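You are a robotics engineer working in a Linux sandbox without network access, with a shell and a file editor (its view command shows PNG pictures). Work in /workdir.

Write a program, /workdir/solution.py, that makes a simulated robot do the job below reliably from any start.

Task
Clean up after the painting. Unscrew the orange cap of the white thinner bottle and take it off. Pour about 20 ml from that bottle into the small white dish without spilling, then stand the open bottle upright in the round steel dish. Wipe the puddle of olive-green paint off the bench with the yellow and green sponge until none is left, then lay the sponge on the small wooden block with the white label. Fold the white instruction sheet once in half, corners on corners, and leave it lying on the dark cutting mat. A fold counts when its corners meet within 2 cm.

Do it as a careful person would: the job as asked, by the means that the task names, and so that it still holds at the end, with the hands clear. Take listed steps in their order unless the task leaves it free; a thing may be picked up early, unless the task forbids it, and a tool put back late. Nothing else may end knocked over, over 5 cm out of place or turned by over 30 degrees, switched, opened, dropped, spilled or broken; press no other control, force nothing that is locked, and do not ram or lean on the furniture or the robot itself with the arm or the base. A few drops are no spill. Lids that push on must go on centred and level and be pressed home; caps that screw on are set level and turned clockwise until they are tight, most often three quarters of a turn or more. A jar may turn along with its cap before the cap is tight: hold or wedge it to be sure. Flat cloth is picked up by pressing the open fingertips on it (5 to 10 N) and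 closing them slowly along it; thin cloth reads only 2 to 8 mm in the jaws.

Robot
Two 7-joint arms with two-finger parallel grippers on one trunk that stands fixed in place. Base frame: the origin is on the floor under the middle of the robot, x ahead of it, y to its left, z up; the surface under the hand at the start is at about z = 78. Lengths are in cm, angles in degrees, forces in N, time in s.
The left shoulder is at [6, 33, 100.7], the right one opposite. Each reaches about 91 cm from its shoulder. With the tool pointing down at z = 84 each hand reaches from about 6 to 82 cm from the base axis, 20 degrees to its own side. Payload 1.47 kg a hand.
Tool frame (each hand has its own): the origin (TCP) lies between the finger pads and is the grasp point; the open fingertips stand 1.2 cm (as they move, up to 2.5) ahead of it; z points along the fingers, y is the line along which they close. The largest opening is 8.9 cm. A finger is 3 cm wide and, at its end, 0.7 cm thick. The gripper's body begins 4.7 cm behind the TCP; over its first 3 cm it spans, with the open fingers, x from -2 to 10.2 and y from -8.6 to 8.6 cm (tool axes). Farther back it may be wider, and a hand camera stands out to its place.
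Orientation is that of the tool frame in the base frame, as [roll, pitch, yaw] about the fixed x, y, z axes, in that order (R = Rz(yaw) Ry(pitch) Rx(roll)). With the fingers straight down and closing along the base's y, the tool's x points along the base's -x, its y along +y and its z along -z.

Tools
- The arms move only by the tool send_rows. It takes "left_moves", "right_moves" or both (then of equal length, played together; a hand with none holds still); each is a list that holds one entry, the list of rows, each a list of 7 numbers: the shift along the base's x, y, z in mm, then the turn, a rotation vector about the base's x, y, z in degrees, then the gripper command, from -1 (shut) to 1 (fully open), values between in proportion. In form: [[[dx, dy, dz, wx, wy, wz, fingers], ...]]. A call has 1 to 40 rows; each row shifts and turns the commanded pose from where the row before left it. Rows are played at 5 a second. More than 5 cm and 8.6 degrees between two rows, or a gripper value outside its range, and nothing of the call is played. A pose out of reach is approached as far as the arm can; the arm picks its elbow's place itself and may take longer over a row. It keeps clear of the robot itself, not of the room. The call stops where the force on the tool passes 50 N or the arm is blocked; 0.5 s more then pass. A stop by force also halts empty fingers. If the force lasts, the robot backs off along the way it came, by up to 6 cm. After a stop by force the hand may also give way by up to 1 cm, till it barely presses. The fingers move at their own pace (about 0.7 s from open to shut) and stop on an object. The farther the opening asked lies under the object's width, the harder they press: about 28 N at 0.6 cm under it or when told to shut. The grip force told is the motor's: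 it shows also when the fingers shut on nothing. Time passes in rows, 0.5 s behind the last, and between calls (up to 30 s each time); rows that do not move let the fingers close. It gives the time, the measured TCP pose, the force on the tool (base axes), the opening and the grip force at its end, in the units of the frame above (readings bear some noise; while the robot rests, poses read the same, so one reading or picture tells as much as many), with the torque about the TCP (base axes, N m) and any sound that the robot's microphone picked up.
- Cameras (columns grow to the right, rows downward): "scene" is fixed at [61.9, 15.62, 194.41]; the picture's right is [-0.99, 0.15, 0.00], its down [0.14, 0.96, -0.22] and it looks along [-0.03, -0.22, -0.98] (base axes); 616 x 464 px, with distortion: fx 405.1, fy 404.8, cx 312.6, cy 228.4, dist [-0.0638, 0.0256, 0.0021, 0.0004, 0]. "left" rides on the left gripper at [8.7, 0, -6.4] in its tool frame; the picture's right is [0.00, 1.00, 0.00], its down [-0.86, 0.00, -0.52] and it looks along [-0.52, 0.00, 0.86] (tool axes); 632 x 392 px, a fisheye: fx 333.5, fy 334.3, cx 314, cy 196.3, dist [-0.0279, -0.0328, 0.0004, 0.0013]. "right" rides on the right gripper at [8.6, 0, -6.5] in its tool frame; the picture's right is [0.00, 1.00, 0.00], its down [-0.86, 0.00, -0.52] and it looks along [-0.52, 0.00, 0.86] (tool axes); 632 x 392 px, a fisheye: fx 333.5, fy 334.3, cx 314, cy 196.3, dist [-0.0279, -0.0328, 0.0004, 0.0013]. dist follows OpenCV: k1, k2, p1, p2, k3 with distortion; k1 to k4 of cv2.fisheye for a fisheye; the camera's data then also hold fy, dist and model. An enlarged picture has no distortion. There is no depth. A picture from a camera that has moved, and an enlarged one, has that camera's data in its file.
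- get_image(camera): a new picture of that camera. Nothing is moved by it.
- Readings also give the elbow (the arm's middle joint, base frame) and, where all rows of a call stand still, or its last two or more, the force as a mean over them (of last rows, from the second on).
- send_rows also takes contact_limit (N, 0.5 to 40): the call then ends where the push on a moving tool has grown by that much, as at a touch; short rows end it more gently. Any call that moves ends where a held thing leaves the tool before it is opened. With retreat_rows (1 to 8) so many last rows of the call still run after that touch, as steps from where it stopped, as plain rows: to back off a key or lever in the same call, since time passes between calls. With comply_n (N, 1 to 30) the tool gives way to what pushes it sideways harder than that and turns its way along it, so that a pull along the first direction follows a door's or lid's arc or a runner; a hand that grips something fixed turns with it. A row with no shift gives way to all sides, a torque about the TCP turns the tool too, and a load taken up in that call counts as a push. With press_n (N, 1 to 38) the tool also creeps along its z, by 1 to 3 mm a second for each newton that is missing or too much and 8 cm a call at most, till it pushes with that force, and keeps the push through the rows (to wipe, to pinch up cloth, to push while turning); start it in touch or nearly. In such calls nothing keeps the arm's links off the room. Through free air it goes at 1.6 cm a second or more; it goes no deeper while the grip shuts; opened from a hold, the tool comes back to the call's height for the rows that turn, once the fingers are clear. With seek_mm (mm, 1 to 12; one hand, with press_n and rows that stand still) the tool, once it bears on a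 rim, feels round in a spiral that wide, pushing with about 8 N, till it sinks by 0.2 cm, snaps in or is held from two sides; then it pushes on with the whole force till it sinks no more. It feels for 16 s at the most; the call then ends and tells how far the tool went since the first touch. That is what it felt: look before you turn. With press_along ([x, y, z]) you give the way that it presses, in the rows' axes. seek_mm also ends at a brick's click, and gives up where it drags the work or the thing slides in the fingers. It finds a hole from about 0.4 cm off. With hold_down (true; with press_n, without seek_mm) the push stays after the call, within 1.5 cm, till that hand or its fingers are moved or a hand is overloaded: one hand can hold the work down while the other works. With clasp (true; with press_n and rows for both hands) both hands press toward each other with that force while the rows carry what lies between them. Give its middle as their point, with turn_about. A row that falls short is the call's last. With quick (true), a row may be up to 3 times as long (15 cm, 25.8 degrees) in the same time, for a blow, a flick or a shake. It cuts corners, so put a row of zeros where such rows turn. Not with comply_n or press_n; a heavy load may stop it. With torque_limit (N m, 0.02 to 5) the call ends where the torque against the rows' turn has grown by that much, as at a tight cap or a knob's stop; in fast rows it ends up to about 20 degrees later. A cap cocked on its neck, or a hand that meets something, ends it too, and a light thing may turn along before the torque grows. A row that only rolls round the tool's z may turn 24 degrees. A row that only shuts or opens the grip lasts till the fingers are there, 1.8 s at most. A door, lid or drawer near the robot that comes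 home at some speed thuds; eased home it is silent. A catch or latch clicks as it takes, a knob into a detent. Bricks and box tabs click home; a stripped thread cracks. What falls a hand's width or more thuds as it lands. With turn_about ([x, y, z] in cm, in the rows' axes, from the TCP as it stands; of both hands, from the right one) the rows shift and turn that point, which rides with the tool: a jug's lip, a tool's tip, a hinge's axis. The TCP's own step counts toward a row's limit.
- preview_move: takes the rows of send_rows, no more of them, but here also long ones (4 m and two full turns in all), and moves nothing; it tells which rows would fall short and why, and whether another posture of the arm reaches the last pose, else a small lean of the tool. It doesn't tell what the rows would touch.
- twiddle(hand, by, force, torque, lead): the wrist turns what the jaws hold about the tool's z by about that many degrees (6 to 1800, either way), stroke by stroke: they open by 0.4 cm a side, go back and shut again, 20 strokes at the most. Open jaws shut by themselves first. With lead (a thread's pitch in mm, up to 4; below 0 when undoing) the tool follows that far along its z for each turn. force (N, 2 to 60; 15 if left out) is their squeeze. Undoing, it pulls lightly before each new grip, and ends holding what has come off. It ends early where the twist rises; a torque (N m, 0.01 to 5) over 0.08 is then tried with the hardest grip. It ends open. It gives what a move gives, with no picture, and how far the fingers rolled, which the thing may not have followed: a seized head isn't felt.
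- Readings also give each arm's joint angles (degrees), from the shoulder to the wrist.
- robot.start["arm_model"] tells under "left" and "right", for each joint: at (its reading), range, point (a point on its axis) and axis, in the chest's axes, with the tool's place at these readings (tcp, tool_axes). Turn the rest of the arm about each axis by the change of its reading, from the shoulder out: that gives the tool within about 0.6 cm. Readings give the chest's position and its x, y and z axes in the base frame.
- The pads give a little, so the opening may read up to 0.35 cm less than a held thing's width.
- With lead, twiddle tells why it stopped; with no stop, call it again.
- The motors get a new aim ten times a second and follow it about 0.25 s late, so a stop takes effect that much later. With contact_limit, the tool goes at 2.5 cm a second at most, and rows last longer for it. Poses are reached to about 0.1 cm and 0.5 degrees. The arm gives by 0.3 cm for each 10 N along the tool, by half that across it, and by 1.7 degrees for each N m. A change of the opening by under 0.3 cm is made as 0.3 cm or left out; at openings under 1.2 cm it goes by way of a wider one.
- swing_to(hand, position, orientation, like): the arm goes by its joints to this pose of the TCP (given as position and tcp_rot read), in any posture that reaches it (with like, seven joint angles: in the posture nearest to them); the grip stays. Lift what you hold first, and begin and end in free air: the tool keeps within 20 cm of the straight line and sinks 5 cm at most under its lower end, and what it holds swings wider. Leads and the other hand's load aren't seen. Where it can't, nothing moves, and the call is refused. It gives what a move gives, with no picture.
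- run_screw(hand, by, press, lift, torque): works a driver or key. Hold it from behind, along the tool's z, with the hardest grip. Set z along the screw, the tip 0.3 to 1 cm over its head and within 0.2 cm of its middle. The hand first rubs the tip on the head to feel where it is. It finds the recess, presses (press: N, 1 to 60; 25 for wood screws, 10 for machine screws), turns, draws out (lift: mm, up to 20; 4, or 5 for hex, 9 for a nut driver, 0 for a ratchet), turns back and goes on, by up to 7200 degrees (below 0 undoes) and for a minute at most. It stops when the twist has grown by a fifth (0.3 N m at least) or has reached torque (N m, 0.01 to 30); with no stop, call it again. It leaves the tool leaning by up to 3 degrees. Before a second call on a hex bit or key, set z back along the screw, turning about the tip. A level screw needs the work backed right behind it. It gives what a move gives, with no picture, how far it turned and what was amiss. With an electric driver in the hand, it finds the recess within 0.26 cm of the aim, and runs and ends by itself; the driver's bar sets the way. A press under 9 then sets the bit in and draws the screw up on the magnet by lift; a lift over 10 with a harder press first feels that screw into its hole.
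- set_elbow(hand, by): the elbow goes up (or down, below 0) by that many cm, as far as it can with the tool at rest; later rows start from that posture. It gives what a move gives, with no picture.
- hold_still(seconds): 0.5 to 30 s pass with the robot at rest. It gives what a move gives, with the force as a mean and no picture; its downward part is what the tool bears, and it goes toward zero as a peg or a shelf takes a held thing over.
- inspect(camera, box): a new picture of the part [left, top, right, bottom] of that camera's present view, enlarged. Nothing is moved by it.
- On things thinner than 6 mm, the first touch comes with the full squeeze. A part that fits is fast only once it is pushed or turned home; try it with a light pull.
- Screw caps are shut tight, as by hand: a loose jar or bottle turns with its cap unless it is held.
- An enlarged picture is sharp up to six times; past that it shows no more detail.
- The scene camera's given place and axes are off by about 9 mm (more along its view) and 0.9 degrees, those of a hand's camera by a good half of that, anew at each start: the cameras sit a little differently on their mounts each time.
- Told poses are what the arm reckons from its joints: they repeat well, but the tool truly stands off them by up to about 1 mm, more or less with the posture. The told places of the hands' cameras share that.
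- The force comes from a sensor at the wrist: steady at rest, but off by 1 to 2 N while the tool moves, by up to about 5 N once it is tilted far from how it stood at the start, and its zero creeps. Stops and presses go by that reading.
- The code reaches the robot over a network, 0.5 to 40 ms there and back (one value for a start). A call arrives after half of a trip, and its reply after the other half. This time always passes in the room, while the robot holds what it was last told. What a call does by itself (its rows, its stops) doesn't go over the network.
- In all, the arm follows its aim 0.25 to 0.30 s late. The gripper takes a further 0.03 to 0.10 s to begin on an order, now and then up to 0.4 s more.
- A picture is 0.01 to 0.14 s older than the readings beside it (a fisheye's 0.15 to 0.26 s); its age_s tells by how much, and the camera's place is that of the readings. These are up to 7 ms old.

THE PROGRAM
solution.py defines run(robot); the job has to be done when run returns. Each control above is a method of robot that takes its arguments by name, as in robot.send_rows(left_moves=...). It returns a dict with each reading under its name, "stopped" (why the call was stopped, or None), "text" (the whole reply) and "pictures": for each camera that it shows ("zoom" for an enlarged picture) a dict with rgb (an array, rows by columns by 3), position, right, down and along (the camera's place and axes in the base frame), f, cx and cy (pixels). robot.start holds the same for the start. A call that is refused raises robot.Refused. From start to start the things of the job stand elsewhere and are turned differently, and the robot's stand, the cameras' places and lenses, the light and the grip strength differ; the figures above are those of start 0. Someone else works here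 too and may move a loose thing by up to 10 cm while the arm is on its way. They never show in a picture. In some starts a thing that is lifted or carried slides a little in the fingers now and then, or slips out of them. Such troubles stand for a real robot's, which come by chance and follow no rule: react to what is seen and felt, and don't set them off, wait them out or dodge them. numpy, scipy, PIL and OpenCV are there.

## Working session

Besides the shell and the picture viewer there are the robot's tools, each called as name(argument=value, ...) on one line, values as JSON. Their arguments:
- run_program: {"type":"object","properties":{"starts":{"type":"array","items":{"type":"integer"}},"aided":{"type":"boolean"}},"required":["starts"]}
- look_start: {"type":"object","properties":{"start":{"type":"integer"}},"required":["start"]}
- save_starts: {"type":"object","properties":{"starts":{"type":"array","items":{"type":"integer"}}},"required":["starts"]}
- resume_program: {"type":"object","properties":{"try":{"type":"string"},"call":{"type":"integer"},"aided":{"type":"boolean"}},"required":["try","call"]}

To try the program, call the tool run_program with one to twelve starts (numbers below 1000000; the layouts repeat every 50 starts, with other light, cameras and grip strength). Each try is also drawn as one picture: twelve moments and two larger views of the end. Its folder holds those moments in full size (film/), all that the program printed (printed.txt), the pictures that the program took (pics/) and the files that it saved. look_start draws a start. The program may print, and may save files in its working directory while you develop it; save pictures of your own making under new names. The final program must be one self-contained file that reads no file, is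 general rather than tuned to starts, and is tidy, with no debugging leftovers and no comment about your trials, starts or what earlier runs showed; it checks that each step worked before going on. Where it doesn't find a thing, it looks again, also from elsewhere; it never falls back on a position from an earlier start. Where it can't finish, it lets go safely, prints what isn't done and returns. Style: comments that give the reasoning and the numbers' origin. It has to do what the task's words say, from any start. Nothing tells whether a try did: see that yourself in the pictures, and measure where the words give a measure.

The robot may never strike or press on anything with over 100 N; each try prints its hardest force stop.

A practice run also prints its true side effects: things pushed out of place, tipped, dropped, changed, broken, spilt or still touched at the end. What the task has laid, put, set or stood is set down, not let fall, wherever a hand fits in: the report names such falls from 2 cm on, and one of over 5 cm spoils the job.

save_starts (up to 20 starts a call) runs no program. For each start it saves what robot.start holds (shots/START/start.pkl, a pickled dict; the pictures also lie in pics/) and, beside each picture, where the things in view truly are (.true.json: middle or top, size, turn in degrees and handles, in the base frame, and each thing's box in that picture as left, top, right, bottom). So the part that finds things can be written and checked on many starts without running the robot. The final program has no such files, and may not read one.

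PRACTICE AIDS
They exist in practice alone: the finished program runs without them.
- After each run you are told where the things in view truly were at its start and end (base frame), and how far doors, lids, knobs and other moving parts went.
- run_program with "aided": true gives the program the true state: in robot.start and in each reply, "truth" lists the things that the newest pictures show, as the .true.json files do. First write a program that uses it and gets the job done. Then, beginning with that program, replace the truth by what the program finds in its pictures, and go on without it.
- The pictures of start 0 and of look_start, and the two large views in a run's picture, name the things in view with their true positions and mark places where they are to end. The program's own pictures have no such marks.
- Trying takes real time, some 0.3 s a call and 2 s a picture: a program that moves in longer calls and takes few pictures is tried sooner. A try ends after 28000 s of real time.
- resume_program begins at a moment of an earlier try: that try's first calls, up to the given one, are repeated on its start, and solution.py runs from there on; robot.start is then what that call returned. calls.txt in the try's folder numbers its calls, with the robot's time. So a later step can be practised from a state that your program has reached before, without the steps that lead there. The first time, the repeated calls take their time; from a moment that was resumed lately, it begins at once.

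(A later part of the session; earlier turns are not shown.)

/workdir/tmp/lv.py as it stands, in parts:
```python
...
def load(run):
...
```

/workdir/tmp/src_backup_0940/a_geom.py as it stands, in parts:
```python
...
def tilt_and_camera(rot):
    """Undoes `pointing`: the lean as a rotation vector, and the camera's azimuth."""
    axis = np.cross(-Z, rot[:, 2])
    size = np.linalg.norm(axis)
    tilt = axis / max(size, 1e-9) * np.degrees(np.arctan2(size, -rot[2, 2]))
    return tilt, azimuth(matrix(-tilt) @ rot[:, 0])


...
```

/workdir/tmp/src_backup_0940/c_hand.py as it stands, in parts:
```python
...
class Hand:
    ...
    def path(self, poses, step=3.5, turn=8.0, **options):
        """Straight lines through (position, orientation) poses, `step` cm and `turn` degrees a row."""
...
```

```bash
cd /workdir; for s in 2020 6034; do echo "=== $s"; grep -v -E "^  (tilt|mouth|dab|STOP .*as much as|block end|end |printed)" runs/043_start$s/log.txt | cut -c1-220; done
```

```text
=== 2020
  swing left [ 18. -38. -34. 125. -20.  88. -10.] [-15. -30. -12. 126.  -6.  84. -25.]
  swing right [ 14. -36. -32. 125. -18.  88. -12.] [-15. -30. -12. 126.  -6.  84. -25.]
  calib 1187 858 0.101 [-0.4   0.07 -1.05 -0.36  0.25  0.14 -0.04  0.55  0.2  -0.4  -0.13 -0.27]
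  found cap [ 26.69 -17.34   0.  ] [0.77, 0.29]
  found white dish [26.64  4.33  0.  ] [0.59, 0.27]
  found steel dish [31.51 45.14  0.  ] [0.55]
  found sponge [ 28.78  19.96 173.86] [0.73]
  found block [ 37.78 -35.57   3.95] [0.66, 0.23, 0.22]
  found sheet [65.68  7.56  3.78] [0.51, 0.28, 0.21]
DONE the whole job 25.2
  INJECT moved cap [ 18.79 -15.74   0.  ]
  NOT found cap [] (array([ 18.79, -15.74,   0.  ]), 1.5)
  found cap [ 26.65 -17.42   0.  ] [0.95]
  found cap [ 26.56 -17.36   0.  ] [0.83]
  hold left 2.6 28.0
  hold right 4.28 28.0
  twiddle  3.88 [-0.1  0.2  0.1] [2.1 0.9 2.8]
  twiddle it has come off its thread and is still held 2.56 [ 0.2  0.4 -0.1] [1.8 0.4 3. ]
  hold left 2.56 27.9
DONE opening the bottle, and so pouring and standing it in the steel dish 98.5
  set down True 0.010000000000005116
  swing left [-58. -32.  20. 125.  10.  85. -42.] [-15. -30. -12. 126.  -6.  84. -25.]
DONE laying the cap aside 117.0
  INJECT moved white dish [25.24 -2.87  0.  ]
  NOT found white dish [(array([20.84, -8.27,  0.  ]), np.float64(0.2058836966753006))] (array([25.24, -2.87,  0.  ]), 1.5)
  found white dish [26.32  4.38  0.  ] [0.54, 0.31]
  found white dish [26.52  4.17  0.  ] [0.56]
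  settled 18.621984699479746
DONE pouring 20 ml into the white dish 171.9
  INJECT moved steel dish [23.47 44.19  0.  ]
  hold left 2.04 28.1
  NOT found steel dish [] (array([23.47, 44.19,  0.  ]), 1.5)
  found steel dish [13.48 41.25  0.  ] [0.21]
  SHORT left [ 7.23  3.8  -0.02] [-0.14  0.17 11.42] [-12.1 -90.6 -18.9 164.  -19.7 105.4 -11. ]
  SHORT left [ 7.15  3.72 -0.02] [-0.14  0.17 11.42] [-12.1 -90.9 -18.8 164.1 -19.6 105.7 -11. ]
FAIL standing the bottle in the steel dish Trouble("the left hand can't get to [ 6. 39. 97.]") "/workdir/src/c_hand.py", line 108, in travel     self.arrive(pos, rot)     ~~~~~~~~~~~^^^^^^^^^^   
  swing left [-30. -29.  -1. 126.  -0.  84. -31.] [-17. -30. -11. 125.  -6.  84. -25.]
DONE clearing the hands 226.0
  found white dish [26.69  4.37  0.  ] [0.52]
  found sponge [ 28.73  20.01 173.53] [0.65]
  found block [ 37.81 -35.62   3.62] [0.6]
  INJECT moved sponge [ 19.85  23.1  184.57]
  found sponge [25.76 20.12 -5.98] [0.7]
  found sponge [ 28.78  19.82 174.06] [0.97]
  found sponge [ 28.73  19.8  174.4 ] [0.96]
  hold right 4.56 7.9
  paint 0 26.094 281.5
  plan 30 [array([37.5 , 12.08]), array([39.25,  7.58]), array([34.5 , 14.33]), array([38.5 , 14.08])]
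  STOP right 5 (right hand): the force on the tool passed its limit at 62 N (the readings are from after the
  SHORT right [1.51 0.42 3.23] [-3.27  0.12  1.66] [-28.4 -18.5  58.7 137.3  23.4  53.1 -13.4]
  paint 1 0.332 353.2
  plan 90 [array([34.5 ,  3.33]), array([39.5 , 10.33])]
  paint 2 0.238 388.2
  plan 60 [array([35.25,  4.83]), array([35.5 ,  5.33])]
  paint 3 0.352 420.9
  plan 60 [array([35.25,  4.83])]
  paint 4 0.438 443.3
  plan 90 [array([34.5 ,  4.33]), array([34.  ,  8.33])]
  paint 5 0.359 477.7
  plan 60 [array([35.25,  4.58])]
  paint 6 0.203 501.0
  plan 60 [array([35.25,  4.83])]
  paint 7 0.312 523.6
  plan 90 [array([34.5 ,  3.33])]
  paint 8 0.434 546.5
  plan 60 [array([35.25,  4.58])]
  paint 9 0.34 569.8
  plan 90 [array([34.5 ,  3.58])]
  paint 10 0.223 592.2
  plan 90 [array([34.5 ,  3.33])]
  paint 11 0.246 614.8
  plan 90 [array([34.5 ,  3.33]), array([34.75,  2.83])]
FAIL wiping up the paint Trouble('about 0.2 square cm of paint are left') "/workdir/src/h_job.py", line 197, in despite_slips     return step()   
  INJECT moved block [ 32.87 -44.07  18.84]
  NOT found block [(array([ 22.1 , -38.34,  90.  ]), 0.0)] (array([ 32.87, -44.07,  18.84]), 7)
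  NOT found block [(array([ 13.4 , -33.14, 122.19]), np.float64(0.07015801966190338))] (array([ 32.87, -44.07,  18.84]), 17)
  found block [ 37.74 -35.7    3.53] [0.68, 0.66]
  found block [ 37.71 -35.81   3.7 ] [0.79]
  set down True -0.44000000000001194
  lying [(array([ 37.85, -35.8 ,   3.07]), np.float64(0.9161561131477356))] [ 37.71 -35.81   3.7 ]
  swing right [-62. -32.  22. 125.  12.  85. -44.] [-15. -30. -12. 126.  -6.  84. -25.]
DONE laying the sponge on the block 680.5
DONE clearing the hands 682.1
  INJECT moved sheet [71.8  11.54  4.89]
  found sheet [68.59  7.75  3.43] [0.34]
  found sheet [65.71  7.58  3.67] [0.59, 0.31]
  found sheet [65.72  7.58  3.77] [0.65, 0.34, 0.32, 0.31]
  plan 0 2.5 -20 46
  sides 0.36 10.65 -10.3
  press [0.1 1.7 7.2] [ 32.01  35.4  115.  ]
  covered 0.42546624 0.18946955
  sides 0.34 10.65 -10.4
  press [1.8 1.  5.6] [ 30.51  29.51 117.31]
  swing right [-151.   43.  140.  124.  -26.   92.   -3.] [-15. -30. -12. 126.  -6.  84. -25.]
  mismatch 0.09999999999993642
  swing left [ 23. -40. -37. 124. -23.  90.  -7.] [-15. -30. -12. 126.  -6.  84. -25.]
DONE folding the sheet 823.2
DONE clearing the hands 824.7
Not done: standing the bottle in the steel dish (the left hand can't get to [ 6. 39. 97.]); wiping up the paint (about 0.2 square cm of paint are left)
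=== 6034
  swing left [  2. -33. -25. 125. -13.  86. -17.] [-15. -30. -12. 126.  -6.  84. -25.]
  swing right [ 37. -49. -43. 124. -31.  95.   2.] [-15. -30. -12. 126.  -6.  84. -25.]
  calib 1167 852 0.105 [ 0.31  0.48 -0.21 -0.44 -0.2   0.22  0.27 -0.17 -0.74  0.46  0.12  0.46]
  found cap [ 35.55 -38.89   0.  ] [0.79]
  found white dish [ 39.81 -10.05   0.  ] [0.46, 0.27, 0.23]
  found steel dish [43.36 32.23  0.  ] [0.39]
  found sponge [ 23.6   20.23 154.86] [0.65]
  found block [ 24.2   -7.11 180.  ] [0.57, 0.39, 0.23]
  found sheet [60.64  2.56  3.92] [0.58, 0.27, 0.21, 0.2]
DONE the whole job 24.6
  found cap [ 35.45 -38.93   0.  ] [0.95]
  hold right 4.32 27.9
  set down True 0.8099999999999881
  found cap [ 28.99 -23.54   0.  ] [0.9]
  hold left 2.6 27.7
  hold right 4.24 27.9
  twiddle  3.87 [0.7 0.4 0.4] [-0.7  0.2 -0.3]
  twiddle it has come off its thread and is still held 2.56 [0.3 0.3 0.2] [-0.7  0.4 -0.4]
  hold left 2.56 27.7
DONE opening the bottle, and so pouring and standing it in the steel dish 124.5
  set down True 0.010000000000005116
DONE laying the cap aside 138.8
  found white dish [39.79 -9.92  0.  ] [0.61]
  settled 22.68476011621022
DONE pouring 20 ml into the white dish 193.4
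  hold left 2.04 27.7
  found steel dish [43.4  32.16  0.  ] [0.76]
  set down True 0.01999999999999602
DONE standing the bottle in the steel dish 228.8
DONE clearing the hands 232.4
  swing left [-26. -29.  -4. 126.  -2.  84. -29.] [-15. -30. -12. 125.  -6.  84. -25.]
  found white dish [39.76 -9.94  0.  ] [0.5]
  found sponge [ 23.63  20.23 154.19] [0.61]
  found block [ 24.3   -6.98 179.04] [0.52]
  found sponge [ 23.62  20.29 154.78] [0.91]
  SHORT right [-0.   -0.04  0.75] [ 0.05 -0.13  0.28] [ 46.9  21.6  28.9  98.4 -11.4  63.  -75.3]
  SHORT right [-0.02 -0.04  0.78] [ 0.05 -0.13  0.28] [ 46.9  21.6  28.9  98.4 -11.4  63.  -75.3]
FAIL wiping up the paint Trouble("the right hand can't get to [24. 20. 92.]") "/workdir/src/c_hand.py", line 108, in travel     self.arrive(pos, rot)     ~~~~~~~~~~~^^^^^^^^^^   
  found sponge [ 23.53  20.34 154.82] [0.91]
  SHORT right [0.1  0.   0.97] [-0.13 -0.05 -0.18] [ 46.8  21.5  29.1  98.3 -11.4  63.1 -75.7]
  SHORT right [ 0.11 -0.02  0.97] [-0.13 -0.05 -0.18] [ 46.7  21.5  29.1  98.3 -11.4  63.1 -75.7]
FAIL laying the sponge on the block Trouble("the right hand can't get to [24. 20. 92.]") "/workdir/src/c_hand.py", line 108, in travel     self.arrive(pos, rot)     ~~~~~~~~~~~^^^^^^^^^^   
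DONE clearing the hands 274.8
  found sheet [60.73  2.52  3.89] [0.66, 0.41, 0.33, 0.32]
  plan 0 2.5 0 46
  sides 0.39 10.7 -10.2
  press [-0.5  1.6  5.8] [ 30.51  35.91 117.3 ]
  covered 0.25154096 0.11405754
  sides 0.39 10.7 -10.25
  press [-2.2  0.8  5.9] [ 28.69  29.61 119.7 ]
  swing right [-151.   44.  140.  124.  -26.   92.   -3.] [-15. -30. -12. 126.  -6.  84. -25.]
  mismatch 6.322720125240266e-14
  swing left [ 20. -39. -36. 125. -21.  89.  -8.] [-15. -30. -12. 126.  -6.  84. -25.]
DONE folding the sheet 409.8
DONE clearing the hands 411.3
Not done: wiping up the paint (the right hand can't get to [24. 20. 92.]); laying the sponge on the block (the right hand can't get to [24. 20. 92.])
```

```bash
cd /workdir && echo "=== 2025"; sed -n '/DONE laying the sponge/,$p' runs/043_start2025/log.txt | grep -v -E "^  (tilt|mouth \[.*\] [0-9.]+$|STOP .*as much as|block end)" | cut -c1-200;  for s in 3031 4018; do echo "=== $s"; grep -v -E "^  (tilt|mouth|dab|STOP .*as much as|block end|end |printed|swing)" runs/043_start$s/log.txt | cut -c1-220; done
```

```text
=== 2025
DONE laying the sponge on the block 549.3
DONE clearing the hands 550.8
  INJECT moved sheet [61.96  4.55  4.02]
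  found sheet [65.83  2.53  4.43] [0.7, 0.51, 0.24]
  found sheet [65.79  2.56  3.94] [0.67, 0.31]
  plan 0 2.5 0 46
  mouth [2.95 2.05 2.05 2.5  2.55 2.3  1.7  0.9  0.3 ] -0.25 2.1874999999999996
  end 0.36 -0.3 0.57
  sides 0.39 10.3 -10.45
  press [-2.5  0.3  4.3] [ 32.48  33.78 114.29]
  covered 0.4918725 0.32086438
  end 0.35 0.25 -0.09
  sides 0.36 10.45 -10.4
  end 0.37 0.1 -0.09
  printed 0.18550563
  end 0.37 -0.0 0.24
  printed 0.19590211
  end 0.37 -0.05 -0.09
  printed 0.03755212
  end 0.36 0.6 -0.09
  printed 0.0051431656
  press [-1.6  0.5  4.4] [ 30.69  27.41 116.39]
  dab 17.2 0 [-4.5 -0.8  9.5]
  dab 17.2 6 [-4.  -3.9 13.8]
  dab 17.2 -6 [-7.4 -2.8 19.5]
  dab 15.8 -9 [-5.  -3.8 22.5]
  dab 15.8 -6 [-4.3 -2.7 25.1]
  dab 15.8 -3 [-8.6 -6.1 30.6]
  dab 15.8 0 [-7.3 -8.5 34. ]
  dab 15.8 3 [-5.4 -8.7 36.7]
  dab 15.8 6 [ -8.4 -15.9  42.8]
  swing right [-150.   44.  140.  124.  -26.   92.   -3.] [-15. -30. -12. 125.  -6.  84. -25.]
  end 0.1 3.3 -5.37
  end 0.05 4.0 -9.0
  mismatch None
  press [-2.2  0.4  4.6] [ 30.8  28.  116.4]
  dab 17.2 0 [-2.1 -0.4  5.2]
  dab 17.2 6 [-1.8  0.   4.7]
  dab 17.2 -6 [-1.9 -1.1  5.3]
  dab 15.8 -9 [-2.3 -0.5  4.6]
  dab 15.8 -6 [-1.5 -0.8  6. ]
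  dab 15.8 -3 [-1.7 -0.7  5. ]
  dab 15.8 0 [-1.8 -0.6  6.2]
  dab 15.8 3 [-0.7  0.1  4.8]
  dab 15.8 6 [-1.4 -0.9  4.9]
  end 0.1 3.35 -5.37
  end 0.05 4.0 -9.0
  mismatch None
FAIL folding the sheet Trouble("the folded sheet's corners don't meet") "/workdir/src/j_run.py", line 14, in attempt     step(*arguments)     ~~~~^^^^^^^^^^^^   
  swing left [ 28. -43. -40. 124. -26.  91.  -4.] [-15. -30. -12. 126.  -6.  84. -25.]
DONE clearing the hands 749.8
Not done: folding the sheet (the folded sheet's corners don't meet)
=== 3031
  calib 1107 865 0.081 [-0.4   0.08 -0.08  0.03 -1.   -0.45  0.48  0.17  0.15  0.27 -0.32  0.43]
  found cap [ 44.9 -23.    0. ] [0.8]
  found white dish [ 34.75 -14.09   0.  ] [0.58, 0.22]
  found steel dish [43.57 43.19  0.  ] [0.66]
  found sponge [ 27.88  34.33 141.6 ] [0.62]
  found block [ 33.73 -43.32 157.45] [0.63, 0.38, 0.23, 0.23]
  found sheet [65.77 -2.57  3.94] [0.56, 0.26, 0.22, 0.22]
DONE the whole job 25.5
  found cap [ 44.73 -23.03   0.  ] [0.94]
  hold right 4.36 27.9
  set down True -0.020000000000010232
  found cap [ 43.06 -15.69   0.  ] [0.93]
  hold left 2.55 28.3
  INJECT drop left ['travel', 'lift_standing'] [ 45.08  -9.27 100.48]
  SLIP left None [ 45.07  -9.3  100.49] 77.7 0.0 22.1
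  NOT found cap [(array([25.09, 20.52,  0.  ]), np.float64(0.13876423239707947))] ((48, 0), (28, 56))
  NOT found fallen bottle [(array([ 13.47, -33.53,  90.  ]), np.float64(0.0))] ((48, 0), (28, 56))
  NOT found cap [(array([61.39, 45.11,  0.  ]), np.float64(0.11124128793754585))] ((48, 0), (28, 56))
FAIL opening the bottle, and so pouring and standing it in the steel dish Trouble("the cap can't be found") "/workdir/src/h_job.py", line 128, in take     pose = self.place_of(shape)   
DONE clearing the hands 131.3
  found white dish [ 34.76 -14.08   0.  ] [0.58]
  found sponge [ 27.89  34.35 141.84] [0.63]
  found block [ 33.73 -43.34 157.43] [0.63]
  found sponge [ 27.82  34.41 141.74] [0.94]
  hold left 4.55 8.2
  set down True 0.2600000000000051
  found sponge [ 32.17  22.11 149.53] [0.94]
  hold right 4.6 7.9
  paint 0 44.344 203.3
  plan 0 [array([37.59,  1.23]), array([38.84, -3.02]), array([37.59,  5.23])]
  paint 1 0.258 264.6
  plan 0 [array([40.09,  2.48])]
  paint 2 0.0 289.7
DONE wiping up the paint 289.7
  found block [ 33.69 -43.39 157.22] [0.8]
  set down True 0.0899999999999892
  lying [(array([ 33.89, -43.58, 157.29]), np.float64(0.8319627046585083))] [ 33.69 -43.39 157.22]
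DONE laying the sponge on the block 306.8
DONE clearing the hands 308.4
  found sheet [65.84 -2.55  3.68] [0.62, 0.48, 0.33]
  plan 0 2.5 0 46
  RETRY the sheet doesn't arch
  STOP left 1 (left hand): the held thing left the tool; the commanded pose is now the measured one
  found sheet [66.52 -5.15  1.07] [0.66, 0.5, 0.34]
  plan 0 0 0 46
  sides 0.4 8.6 -12.3
  press [-2.3  0.1  4.1] [ 34.61  32.2  109.  ]
  covered 0.3670496 0.13768907
  sides 0.39 11.55 -9.4
  RETRY the sheet's far end is out of sight
  NOT found sheet [(array([74.58, 10.24, 91.85]), np.float64(0.08219557255506516))] (array([67.82, -6.79,  5.84]), 1.5)
  NOT found sheet [(array([74.33, 11.19, 90.95]), np.float64(0.06701043248176575))] (array([67.82, -6.79,  5.84]), 12)
  SHORT left [-0.18  0.19 -0.11] [-1.84  9.21 12.22] [ 43.7  51.  -14.4  27.2  -1.9  91.6  60.5]
  SHORT left [-0.18  0.2  -0.15] [-1.93  9.15 12.2 ] [ 43.7  51.  -14.4  27.2  -1.9  91.6  60.5]
FAIL folding the sheet Trouble("the left hand can't get to [ 63.  -7. 108.]") "/workdir/src/c_hand.py", line 108, in travel     self.arrive(pos, rot)     ~~~~~~~~~~~^^^^^^^^^^   
DONE clearing the hands 430.1
Not done: opening the bottle, and so pouring and standing it in the steel dish (the cap can't be found); folding the sheet (the left hand can't get to [ 63.  -7. 108.])
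=== 4018
  calib 1260 909 0.106 [ 0.38  0.03  0.06 -0.61  0.14  0.42  0.27 -0.23  0.34 -0.15  0.04 -0.03]
  found cap [36.23 -8.66  0.  ] [0.82]
  found white dish [27.   -1.32  0.  ] [0.54, 0.26]
  found steel dish [33.43 20.34  0.  ] [0.66]
  found sponge [31.52 37.73 29.93] [0.72]
  found block [ 43.11 -37.62 203.58] [0.62, 0.37, 0.23]
  found sheet [65.71  2.54  3.92] [0.54, 0.26]
DONE the whole job 25.4
  found cap [36.24 -8.77  0.  ] [0.93]
  hold left 2.56 27.7
  hold right 4.32 27.5
  twiddle  3.89 [ 0.1 -0.1 -0.1] [ 0.2  0.5 -1.2]
  twiddle it has come off its thread and is still held 2.52 [ 0.   0.1 -0.1] [ 0.4  0.4 -1. ]
  hold left 2.52 28.0
DONE opening the bottle, and so pouring and standing it in the steel dish 103.4
  INJECT drop left ['travel', 'free_left_hand'] [ 43.1   44.65 108.86]
  SLIP left None [ 43.1   44.65 108.86] 108.2 0.0 20.0
DONE laying the cap aside 109.6
  found white dish [26.67 -1.32  0.  ] [0.69]
  settled 17.03009168386087
DONE pouring 20 ml into the white dish 202.3
  hold left 2.08 28.1
  found steel dish [33.32 20.26  0.  ] [0.78]
  set down True 0.15000000000000568
DONE standing the bottle in the steel dish 239.3
DONE clearing the hands 243.1
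  found loose cap [55.24 28.29  0.  ] [0.71, 0.24]
  found loose cap [55.31 28.21  0.  ] [0.81]
  hold left 2.59 28.0
  set down True 0.18000000000000682
DONE picking up the fallen cap 286.7
  found white dish [27.05 -1.27  0.  ] [0.55]
  found sponge [31.53 37.65 30.2 ] [0.64]
  found block [ 43.15 -37.73 203.32] [0.63]
  found sponge [31.62 37.67 29.94] [0.96]
  hold left 4.6 7.9
  set down True 0.25
  found sponge [ 44.3   15.51 150.11] [0.91]
  hold right 4.63 8.1
  paint 0 31.914 359.3
  plan 30 [array([37.75,  7.05]), array([39.5 ,  2.55]), array([34.75,  9.55]), array([36.25,  8.3 ])]
  paint 1 0.238 430.4
  plan 0 [array([42.5,  2.3])]
  INJECT drop right ['travel', 'wipe'] [ 38.05 -15.98  87.52]
  DIP right 4.39 0.2 436.8
  DIP right 4.39 0.1 437.8
  SLIP right None [ 38.05 -15.98  87.52] 438.9 4.39 0.0
  found white dish [27.08 -1.29  0.  ] [0.54]
  found sponge [ 38.02 -15.9    9.99] [0.68]
  found block [ 43.16 -37.75 203.36] [0.63]
  found sponge [ 38.02 -15.93  10.16] [0.83]
  hold right 4.6 8.1
  paint 0 0.188 486.8
  plan 0 [array([37.5,  6.8]), array([38.5,  2.3]), array([37.5 , 10.55])]
  paint 1 0.031 542.4
  plan -30 [array([35.25, -3.95])]
  paint 2 0.016 565.9
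  plan 30 []
FAIL wiping up the paint Trouble('about 0.0 square cm of paint are left') "/workdir/src/h_job.py", line 197, in despite_slips     return step()   
  INJECT drop right ['travel', 'lay_sponge'] [ 43.43 -35.25  95.19]
  DIP right 4.37 0.1 574.4
  DIP right 4.37 0.0 575.4
  SLIP right None [ 43.43 -35.25  95.2 ] 576.4 4.37 0.0
  found sponge [ 42.3  -31.36  17.56] [0.49]
  found sponge [ 41.8  -31.25  17.54] [0.52]
  hold right 4.72 9.7
  found block [ 42.9  -36.75 203.36] [0.78]
  set down True -0.38000000000000966
  lying [(array([ 43.84, -37.43,  22.55]), np.float64(0.830438494682312))] [ 42.9  -36.75 203.36]
DONE laying the sponge on the block 629.0
DONE clearing the hands 630.6
  found sheet [65.87  2.5   4.02] [0.68, 0.34, 0.32]
  plan 0 2.5 0 46
  sides 0.37 10.4 -10.4
  press [-0.7  0.   4.6] [ 32.6   34.61 113.89]
  covered 0.32751542 0.100376174
  sides 0.39 10.55 -10.3
  press [-0.1  0.8  3.8] [ 30.79  28.   116.4 ]
  mismatch 6.322720125240266e-14
DONE folding the sheet 763.7
DONE clearing the hands 765.2
Not done: wiping up the paint (about 0.0 square cm of paint are left)
```

```bash
cd /workdir && cat tmp/trace.py; grep -n "dab\|press" runs/043_start35/log.txt; python tmp/trace.py 043_start2025 r 605 690 | cut -c1-210; ls runs/043_start2025/film runs/043_start2025/pics | tail -40 | tr '\n' ' '
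```

```text
import sys,pickle,numpy as np
np.set_printoptions(precision=0,suppress=True,linewidth=200)
T=pickle.load(open(f'/workdir/runs/{sys.argv[1]}/trace.pkl','rb')); a,b=float(sys.argv[3]),float(sys.argv[4])
for i,(name,side,t,pos,rot,q,el,w,F,stop,fn) in enumerate(T):
    if side[0]==sys.argv[2] and a<=t<=b and name not in('inspect','get_image'): print(i+1,name[:6],t,pos,'q',q,'el',el)
111:  press [-1.3  0.3  4.5] [ 32.    32.99 115.1 ]
125:  press [-2.3  1.2  4.7] [ 30.3  27.9 117.1]
126:  dab 17.2 0 [-1.9 -1.   6.3]
127:  dab 17.2 6 [-1.5 -1.2  5.4]
128:  dab 17.2 -6 [-3.6 -1.8  9. ]
129:  dab 15.8 -9 [-2.8 -2.7  8.1]
130:  dab 15.8 -6 [-1.7 -0.5  5.8]
131:  dab 15.8 -3 [-1.5 -1.9  5.9]
132:  dab 15.8 0 [-2.4 -0.6  6.1]
133:  dab 15.8 3 [-2.4 -1.8  6.4]
134:  dab 15.8 6 [-2.1 -2.4  6.2]
325 send_r 605.5 [64. -0. 87.] q [-107.  -37.  137.  113.    9.    5.   30.] el [ 16. -14. 122.]
329 send_r 613.4 [69.  0. 81.] q [-121.  -50.  147.   99.   13.    3.   27.] el [ 21. -13. 116.]
330 send_r 614.4 [71.  0. 81.] q [-123.  -52.  147.   95.   12.    5.   27.] el [ 22. -13. 115.]
332 send_r 616.1 [72.  0. 81.] q [-125.  -53.  149.   92.   13.    6.   26.] el [ 23. -13. 115.]
334 send_r 617.9 [73.  0. 81.] q [-127.  -54.  150.   88.   13.    8.   25.] el [ 24. -13. 114.]
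336 send_r 619.7 [74.  1. 81.] q [-128.  -57.  149.   84.   13.   10.   26.] el [ 25. -13. 113.]
338 send_r 621.7 [73.  0. 81.] q [-127.  -55.  150.   88.   13.    8.   25.] el [ 24. -13. 114.]
339 send_r 622.9 [73.  0. 80.] q [-127.  -55.  150.   87.   13.    8.   25.] el [ 24. -13. 114.]
345 send_r 633.0 [72. -2. 86.] q [-124.  -45.  147.   97.   13.    8.   22.] el [ 22. -15. 118.]
346 send_r 636.1 [66. -2. 88.] q [-130.  -33.  155.   97.    5.   29.  -66.] el [ 20. -19. 123.]
347 send_r 638.0 [66. -0. 81.] q [-129.  -42.  156.   98.    8.   22.  -65.] el [ 22. -16. 120.]
348 send_r 639.2 [66. -0. 81.] q [-128.  -42.  156.   97.    8.   21.  -65.] el [ 22. -16. 119.]
349 send_r 641.7 [65.  6. 81.] q [-125.  -47.  155.   88.    7.   27.  -59.] el [ 22. -14. 117.]
350 send_r 642.7 [65.  6. 81.] q [-125.  -48.  155.   88.    7.   27.  -59.] el [ 22. -14. 117.]
351 send_r 646.0 [66. -6. 81.] q [-134.  -38.  158.  104.    8.   17.  -71.] el [ 23. -19. 121.]
352 send_r 647.0 [66. -6. 81.] q [-134.  -38.  158.  104.    8.   17.  -71.] el [ 23. -19. 121.]
353 send_r 648.9 [65. -9. 81.] q [-136.  -34.  159.  110.    9.   14.  -75.] el [ 22. -20. 122.]
354 send_r 649.9 [65. -9. 81.] q [-136.  -34.  158.  111.    9.   14.  -75.] el [ 22. -20. 122.]
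355 send_r 651.8 [65. -6. 81.] q [-132.  -36.  156.  108.    9.   16.  -71.] el [ 22. -18. 121.]
356 send_r 652.8 [65. -6. 81.] q [-132.  -36.  157.  108.   10.   16.  -72.] el [ 22. -19. 122.]
357 send_r 654.8 [65. -3. 81.] q [-130.  -38.  156.  104.    7.   18.  -67.] el [ 22. -18. 121.]
358 send_r 655.7 [65. -3. 81.] q [-130.  -38.  156.  104.    8.   18.  -67.] el [ 22. -18. 121.]
359 send_r 657.7 [64. -0. 81.] q [-127.  -40.  155.  101.    8.   20.  -65.] el [ 21. -16. 120.]
360 send_r 658.6 [64. -0. 81.] q [-126.  -40.  155.  101.    8.   20.  -64.] el [ 21. -16. 120.]
361 send_r 660.5 [64.  3. 81.] q [-125.  -43.  155.   96.    7.   23.  -61.] el [ 21. -15. 119.]
362 send_r 661.5 [64.  3. 81.] q [-124.  -43.  155.   96.    7.   22.  -61.] el [ 21. -15. 119.]
363 send_r 663.5 [64.  5. 81.] q [-123.  -46.  154.   91.    8.   26.  -60.] el [ 21. -14. 118.]
364 send_r 664.4 [64.  5. 81.] q [-122.  -46.  154.   91.    8.   26.  -60.] el [ 21. -14. 118.]
365 send_r 665.2 [63.  6. 81.] q [-123.  -45.  156.   91.    6.   28.  -59.] el [ 21. -14. 118.]
367 send_r 669.0 [64. -4. 92.] q [-126.  -25.  152.  102.    3.   35.  -68.] el [ 18. -21. 125.]
368 send_r 670.0 [64. -4. 98.] q [-124.  -22.  149.   97.    3.   42.  -68.] el [ 17. -22. 126.]
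369 send_r 674.0 [ 34. -50. 108.] q [-150.   44.  140.  124.  -26.   92.   -3.] el [ -8. -44. 125.]
370 swing_ 677.7 [ 34. -50. 108.] q [-15. -30. -12. 125.  -6.  84. -25.] el [ -4. -31. 129.]
309_right.json 309_right.png 311_right.json 311_right.png 313_right.json 313_right.png 315_right.json 315_right.png 317_right.json 317_right.png 319_right.json 319_right.png 322_right.json 322_right.png 330_right.json 330_right.png 336_left.json 336_left.png 339_left.json 339_left.png 350_right.json 350_right.png 355_left.json 355_left.png 364_right.json 364_right.png 370_left.json 370_left.png 373_right.json 373_right.png 375_right.json 375_right.png 377_right.json 377_right.png 379_right.json 379_right.png 416_left.json 416_left.png 450_left.json 450_left.png 
```

View /workdir/runs/043_start2025/film.png

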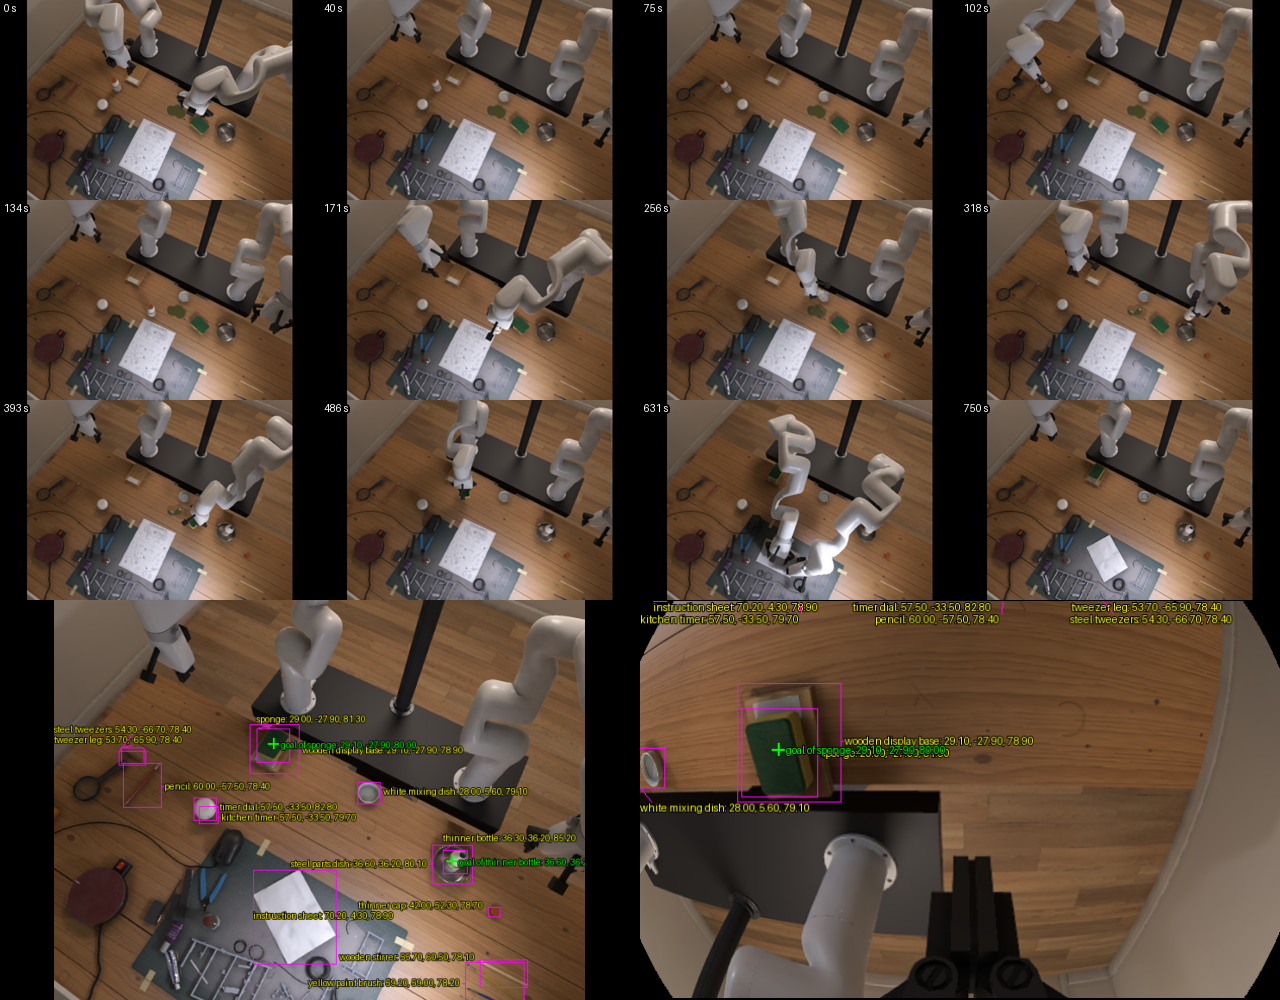

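```bash
cd /workdir && cat > tmp/tr2.py <<'E'
import sys,pickle,numpy as np
np.set_printoptions(precision=2,suppress=True,linewidth=200)
sys.path.insert(0,'/workdir/src')
from a_geom import *
T=pickle.load(open(f'/workdir/runs/{sys.argv[1]}/trace.pkl','rb')); a,b=float(sys.argv[2]),float(sys.argv[3])
for i,(name,side,t,pos,rot,q,el,w,F,stop,fn) in enumerate(T):
    if a<=t<=b and name not in('inspect','get_image'):
        tilt,cam=tilt_and_camera(rot)
        print(i+1,side[0],name[:6],t,pos,'tilt',tilt[:2].round(1),round(cam,1),'w',w,'F',F,(stop or '')[18:50])
E
python tmp/tr2.py 043_start2025 620 668; echo; python tmp/tr2.py 043_start35 480 515
```

```text
338 r send_r 621.7 [73.36  0.45 80.86] tilt [  3.2 -39.8] 4.5 w (8.89, 0.0) F [-0.1  0.5 -0.1] 
339 r send_r 622.9 [73.39  0.49 80.49] tilt [  3.1 -39.8] 4.5 w (8.89, 0.1) F [-0.1  0.6  0.4] right hand): the force on the to
340 l send_r 626.1 [74.97 15.57 88.  ] tilt [-33.  -22.8] 34.8 w (0.0, 22.4) F [-0.1 -0.4 -0.3] 
341 l set_el 626.9 [75.01 15.51 88.05] tilt [-33.1 -22.8] 34.6 w (0.0, 22.1) F [-0.3 -0.1 -0.2] 
342 l send_r 628.7 [75.39  9.5  82.72] tilt [-32.7 -22.5] 34.6 w (0.0, 23.0) F [-0.3 -0.2 -0.5] 
343 l send_r 630.9 [75.39  9.57 80.59] tilt [-32.7 -22.5] 34.6 w (0.0, 23.2) F [-0.7 -0.2  0. ] left hand): the force on the too
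344 l send_r 631.7 [75.4   9.57 80.57] tilt [-32.8 -22.7] 34.6 w (0.0, 22.8) F [-1.6  0.5  4.4] 
345 r send_r 633.0 [71.5  -1.65 85.5 ] tilt [  3.2 -39.8] 4.5 w (8.89, 0.1) F [ 0.   0.4 -0.2] 
346 r send_r 636.1 [66.31 -2.2  88.41] tilt [  2.  -24.7] 94.7 w (0.0, 22.3) F [ 0.1  0.5 -0.2] 
347 r send_r 638.0 [65.72 -0.12 81.26] tilt [  2.2 -25.1] 94.6 w (0.0, 22.8) F [0.  0.5 0.1] 
348 r send_r 639.2 [65.83 -0.08 80.94] tilt [  2.  -25.3] 94.7 w (0.0, 22.8) F [-4.5 -0.8  9.5] 
349 r send_r 641.7 [65.35  5.72 80.98] tilt [  1.9 -24.8] 94.1 w (0.0, 23.1) F [-1.4 -0.8  5.8] 
350 r send_r 642.7 [65.38  5.78 80.94] tilt [  2.1 -25.1] 94.6 w (0.0, 22.7) F [-4.  -3.9 13.8] 
351 r send_r 646.0 [66.23 -6.09 80.92] tilt [  1.9 -25. ] 94.6 w (0.0, 22.6) F [-3.4 -2.1 11.7] 
352 r send_r 647.0 [66.25 -6.08 80.91] tilt [  2.  -25.2] 94.6 w (0.0, 22.7) F [-7.4 -2.8 19.5] 
353 r send_r 648.9 [65.24 -9.32 80.92] tilt [  2.1 -24.9] 94.6 w (0.0, 22.9) F [-0.5 -0.2 11.9] 
354 r send_r 649.9 [65.24 -9.32 80.91] tilt [  2.2 -25.3] 94.5 w (0.0, 23.0) F [-5.  -3.8 22.5] 
355 r send_r 651.8 [64.9  -6.17 80.91] tilt [  1.8 -24.9] 94.4 w (0.0, 22.7) F [-1.8 -2.  18.1] 
356 r send_r 652.8 [64.9  -6.19 80.9 ] tilt [  2.3 -25.1] 94.5 w (0.0, 22.6) F [-4.3 -2.7 25.1] 
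357 r send_r 654.8 [64.62 -3.3  80.91] tilt [  1.9 -24.6] 94.6 w (0.0, 22.5) F [-0.9 -2.4 19.4] 
358 r send_r 655.7 [64.63 -3.29 80.9 ] tilt [  1.9 -24.8] 94.5 w (0.0, 22.6) F [-8.6 -6.1 30.6] 
359 r send_r 657.7 [64.45 -0.37 80.93] tilt [  2.2 -25.3] 94.7 w (0.0, 22.4) F [-2.9 -5.  23.8] 
360 r send_r 658.6 [64.45 -0.36 80.93] tilt [  1.9 -25.2] 94.4 w (0.0, 22.4) F [-7.3 -8.5 34. ] 
361 r send_r 660.5 [64.26  2.75 80.95] tilt [  1.9 -24.9] 94.3 w (0.0, 22.9) F [-2.8 -7.1 27.7] 
362 r send_r 661.5 [64.25  2.75 80.94] tilt [  2.  -25.3] 94.3 w (0.0, 22.7) F [-5.4 -8.7 36.7] 
363 r send_r 663.5 [63.97  5.45 80.93] tilt [  1.7 -24.7] 94.7 w (0.0, 22.2) F [-1.8 -9.2 31.9] 
364 r send_r 664.4 [63.98  5.46 80.93] tilt [  1.8 -24.9] 94.6 w (0.0, 22.2) F [ -8.4 -15.9  42.8] 
365 r send_r 665.2 [63.16  5.95 80.96] tilt [  1.6 -23.4] 95.4 w (0.0, 22.7) F [ 1.9 -0.9  6. ] 
366 l send_r 667.3 [74.63 17.54 90.1 ] tilt [-32.7 -22.5] 34.6 w (0.0, 22.5) F [-0.7 -0.3 -0.8] 

244 r send_r 480.7 [65.83  5.02 80.73] tilt [  1.6 -25.2] 93.8 w (0.0, 22.9) F [-1.9 -1.   6.3] 
245 r send_r 483.3 [65.31 10.98 80.81] tilt [  1.8 -24.9] 94.6 w (0.0, 22.9) F [-0.2 -0.4  0.4] 
246 r send_r 484.2 [65.34 10.96 80.74] tilt [  2.  -24.8] 93.9 w (0.0, 22.7) F [-1.5 -1.2  5.4] 
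247 r send_r 487.6 [66.15 -1.02 80.75] tilt [  1.9 -25.1] 94.5 w (0.0, 22.4) F [-1.1 -0.4  1.9] 
248 r send_r 488.3 [66.21 -0.97 80.73] tilt [  1.7 -24.8] 94.0 w (0.0, 22.6) F [-3.6 -1.8  9. ] 
249 r send_r 490.3 [65.02 -4.19 80.78] tilt [  1.8 -24.8] 94.4 w (0.0, 22.2) F [-0.4 -0.4  0.1] 
250 r send_r 491.2 [65.08 -4.14 80.71] tilt [  1.9 -25.1] 94.3 w (0.0, 22.8) F [-2.8 -2.7  8.1] 
251 r send_r 493.2 [64.72 -1.05 80.75] tilt [  1.7 -24.8] 94.0 w (0.0, 22.2) F [-0.3 -0.2  0.5] 
252 r send_r 494.2 [64.88 -1.03 80.73] tilt [  1.9 -25.1] 94.0 w (0.0, 23.2) F [-1.7 -0.5  5.8] 
253 r send_r 496.1 [64.49  1.77 80.75] tilt [  1.9 -24.4] 94.5 w (0.0, 22.9) F [-0.2 -0.6  0.3] 
254 r send_r 497.1 [64.64  1.93 80.72] tilt [  1.9 -25.3] 94.5 w (0.0, 22.7) F [-1.5 -1.9  5.9] 
255 r send_r 499.0 [64.27  4.91 80.8 ] tilt [  1.8 -24.8] 94.0 w (0.0, 22.8) F [-0.4 -0.6  0.4] 
256 r send_r 500.0 [64.39  4.93 80.73] tilt [  2.  -24.9] 94.6 w (0.0, 22.7) F [-2.4 -0.6  6.1] 
257 r send_r 501.9 [64.09  7.78 80.79] tilt [  1.7 -24.9] 94.0 w (0.0, 23.0) F [-0.4 -0.2  0. ] 
258 r send_r 502.9 [64.2   7.9  80.72] tilt [  1.9 -25.1] 94.0 w (0.0, 22.9) F [-2.4 -1.8  6.4] 
259 r send_r 504.9 [63.85 10.75 80.84] tilt [  1.5 -24.8] 94.6 w (0.0, 23.3) F [-0.3 -0.4  0.3] 
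260 r send_r 505.8 [64.03 10.93 80.73] tilt [  2.  -24.8] 93.9 w (0.0, 22.7) F [-2.1 -2.4  6.2] 
261 r send_r 506.7 [63.91 10.92 83.27] tilt [  2.  -24.6] 94.0 w (0.0, 22.5) F [-0.2 -0.1  0.1] 
262 l send_r 508.9 [74.79 22.67 90.12] tilt [-33.  -22.5] 34.3 w (0.0, 20.6) F [-0.6  0.1 -0.7] 
263 r send_r 511.2 [64.68  1.05 95.26] tilt [  2.  -24.6] 94.0 w (0.0, 22.6) F [-0.3 -0.7  0. ] 
264 r send_r 512.1 [64.67  0.98 98.01] tilt [  2.1 -24.7] 94.0 w (0.0, 22.9) F [-0.3 -0.5  0. ] 
```

```bash
cd /workdir && cat tmp/showpaint.py | head -30; python - <<'E'
import pickle,numpy as np
T=pickle.load(open('/workdir/tmp/alltruth.pkl','rb'))
print(type(T),len(T)); k=list(T)[0]; print(k, str(T[k])[:600])
E
cat tmp/kin.py | head -40
```

```text
import pickle,cv2,numpy as np,sys
rows=[]
for d in sys.argv[1:]:
    log=[e for e in pickle.load(open(f'/workdir/runs/{d}/log.pkl','rb')) if isinstance(e[0],str) and e[0]=='paint']
    pick=log if len(log)<=4 else [log[0],log[1],log[len(log)//2],log[-1]]
    ims=[]
    for e in pick:
        im=np.clip(e[1]*(110/np.median(e[1][...,0])),0,255).astype(np.uint8); ims.append(im[8:-8,8:-8])
    ims+= [np.zeros_like(ims[0])]*(4-len(ims)); rows.append(np.hstack(ims))
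cv2.imwrite('/workdir/tmp/m.png',np.vstack(rows)[:,:,::-1])
<class 'dict'> 40
0 {'thinner bottle': {'name': 'thinner bottle', 'centre': [45.4, -39.7, 83.8], 'size': [4.4, 4.4, 11.6], 'yaw': -150.0, 'tilt': 0, 'foot_top_z': [78.0, 89.6], 'box': [1, 147, 43, 194]}, 'white mixing dish': {'name': 'white mixing dish', 'centre': [49.8, -29.3, 79.1], 'size': [6.8, 6.6, 2.3], 'yaw': -117.0, 'tilt': 0, 'foot_top_z': [78.0, 80.3], 'box': [56, 163, 89, 204]}, 'dish': {'name': 'dish', 'top': [33.6, 24.0, 79.4], 'size': [6.8, 6.8], 'yaw': -164.0}, 'sponge': {'name': 'sponge', 'centre': [44.8, 37.0, 79.6], 'corners': [[49.2, 33.9, 80.9], [49.3, 39.9, 79.7], [40.4, 40.1, 78.3], [40.3, 3
import sys,pickle; sys.path.insert(0,'/workdir'); sys.path.insert(0,'/workdir/src')
import numpy as np
from scipy.spatial.transform import Rotation as Ro
from scipy.optimize import least_squares
S=pickle.load(open('/workdir/shots/0/start.pkl','rb'))
CH=np.array([0,0,100.7])
def fk(side,q):
    m=S['arm_model'][side]; P=np.array(m['point'],float); A=np.array(m['axis'],float); A/=np.linalg.norm(A,axis=1)[:,None]
    R=np.eye(3); t=np.zeros(3); pts=[]; axs=[]
    for i in range(7):
        pts.append(R@P[i]+t+CH); axs.append(R@A[i])
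        r=Ro.from_rotvec(A[i]*np.radians(q[i]-m['at'][i])).as_matrix()
        t=t+R@(P[i]-r@P[i]); R=R@r
    return R@np.array(m['tcp'])+t+CH, R@np.array(m['tool_axes']).T, np.array(pts), np.array(axs)
def ik(side,pos,rot,q0,w=0.002,elbow=None):
    rg=np.array(S['arm_model'][side]['range'])
    def f(q):
        p,R,pts,_=fk(side,q)
        r=[p-pos, np.degrees(Ro.from_matrix(R@rot.T).as_rotvec())*0.3, w*(q-q0)]
        if elbow is not None: r.append(0.02*(pts[3]-elbow))
        return np.concatenate(r)
    s=least_squares(f,np.clip(q0,rg[:,0]+.1,rg[:,1]-.1),bounds=(rg[:,0],rg[:,1]))
    return s.x,np.linalg.norm(s.fun[:6])
if __name__=='__main__':
    np.set_printoptions(precision=1,suppress=True,linewidth=160)
    print(fk('right',[66.8,54.3,-38.3,36.8,-149.8,-94.8,95.]))
    T=pickle.load(open('/workdir/tmp/alltruth.pkl','rb'))
    for s in T:
        t=T[s]; g=lambda n: np.array(t[n].get('middle',t[n].get('top')))[:2] if n in t else None
        print(s,g('steel parts dish'),g('instruction sheet'),g('sponge'),g('white mixing dish'),g('thinner bottle'),g('wooden display base'))
```

```bash
cd /workdir && python - <<'E'
import pickle,numpy as np
np.set_printoptions(precision=1,suppress=True,linewidth=200)
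T=pickle.load(open('/workdir/tmp/alltruth.pkl','rb'))
for n in ['steel parts dish','sponge','white mixing dish','thinner bottle','wooden display base','instruction sheet']:
    P=np.array([T[s][n].get('centre',T[s][n].get('middle'))[:2] for s in T if n in T[s]])
    dl=np.hypot(P[:,0]-6,P[:,1]-33); dr=np.hypot(P[:,0]-6,P[:,1]+33)
    print(n,len(P),P.min(0),P.max(0),'left',np.sort(dl)[:4],dl.max().round(1),'right',np.sort(dr)[:4],dr.max().round(1))
E
python tmp/showpaint.py 043_start4018; cp tmp/m.png tmp/m2.png; ls runs/043_start3031/pics | grep png | sed -n 10,30p | tr '\n' ' '
```

```text
steel parts dish 26 [26.  14.2] [53.2 48.9] left [20.9 21.6 22.4 26. ] 47.2 right [56.9 59.9 63.3 64.7] 88.0
sponge 40 [23.7 10.5] [48.9 43.1] left [19.4 21.1 21.6 21.8] 45.5 right [52.6 53.4 54.4 54.4] 84.1
white mixing dish 40 [ 26.4 -34.6] [53.2  5.6] left [35.1 35.3 39.8 40.2] 82.4 right [21.9 25.2 25.9 27.1] 47.7
thinner bottle 40 [ 26.1 -49.4] [51.6  3.1] left [43.5 46.7 50.5 51.1] 94.2 right [22.6 23.8 24.1 24.7] 54.4
wooden display base 40 [ 24.3 -47.9] [43.2 -3. ] left [44.  49.9 50.4 56.6] 85.7 right [21.5 21.6 22.6 22.8] 45.8
instruction sheet 40 [60.7 -2.5] [70.7  7.5] left [62.6 62.6 62.6 62.6] 73.8 right [62.6 62.6 62.6 65.2] 73.8
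024_right.png 043_left.png 058_left.png 060_left.png 063_left.png 067_right.png 069_right.png 071_right.png 075_left.png 078_left.png 080_left.png 084_right.png 086_right.png 088_right.png 095_left.png 097_left.png 099_left.png 103_right.png 105_right.png 107_right.png 113_left.png 
```

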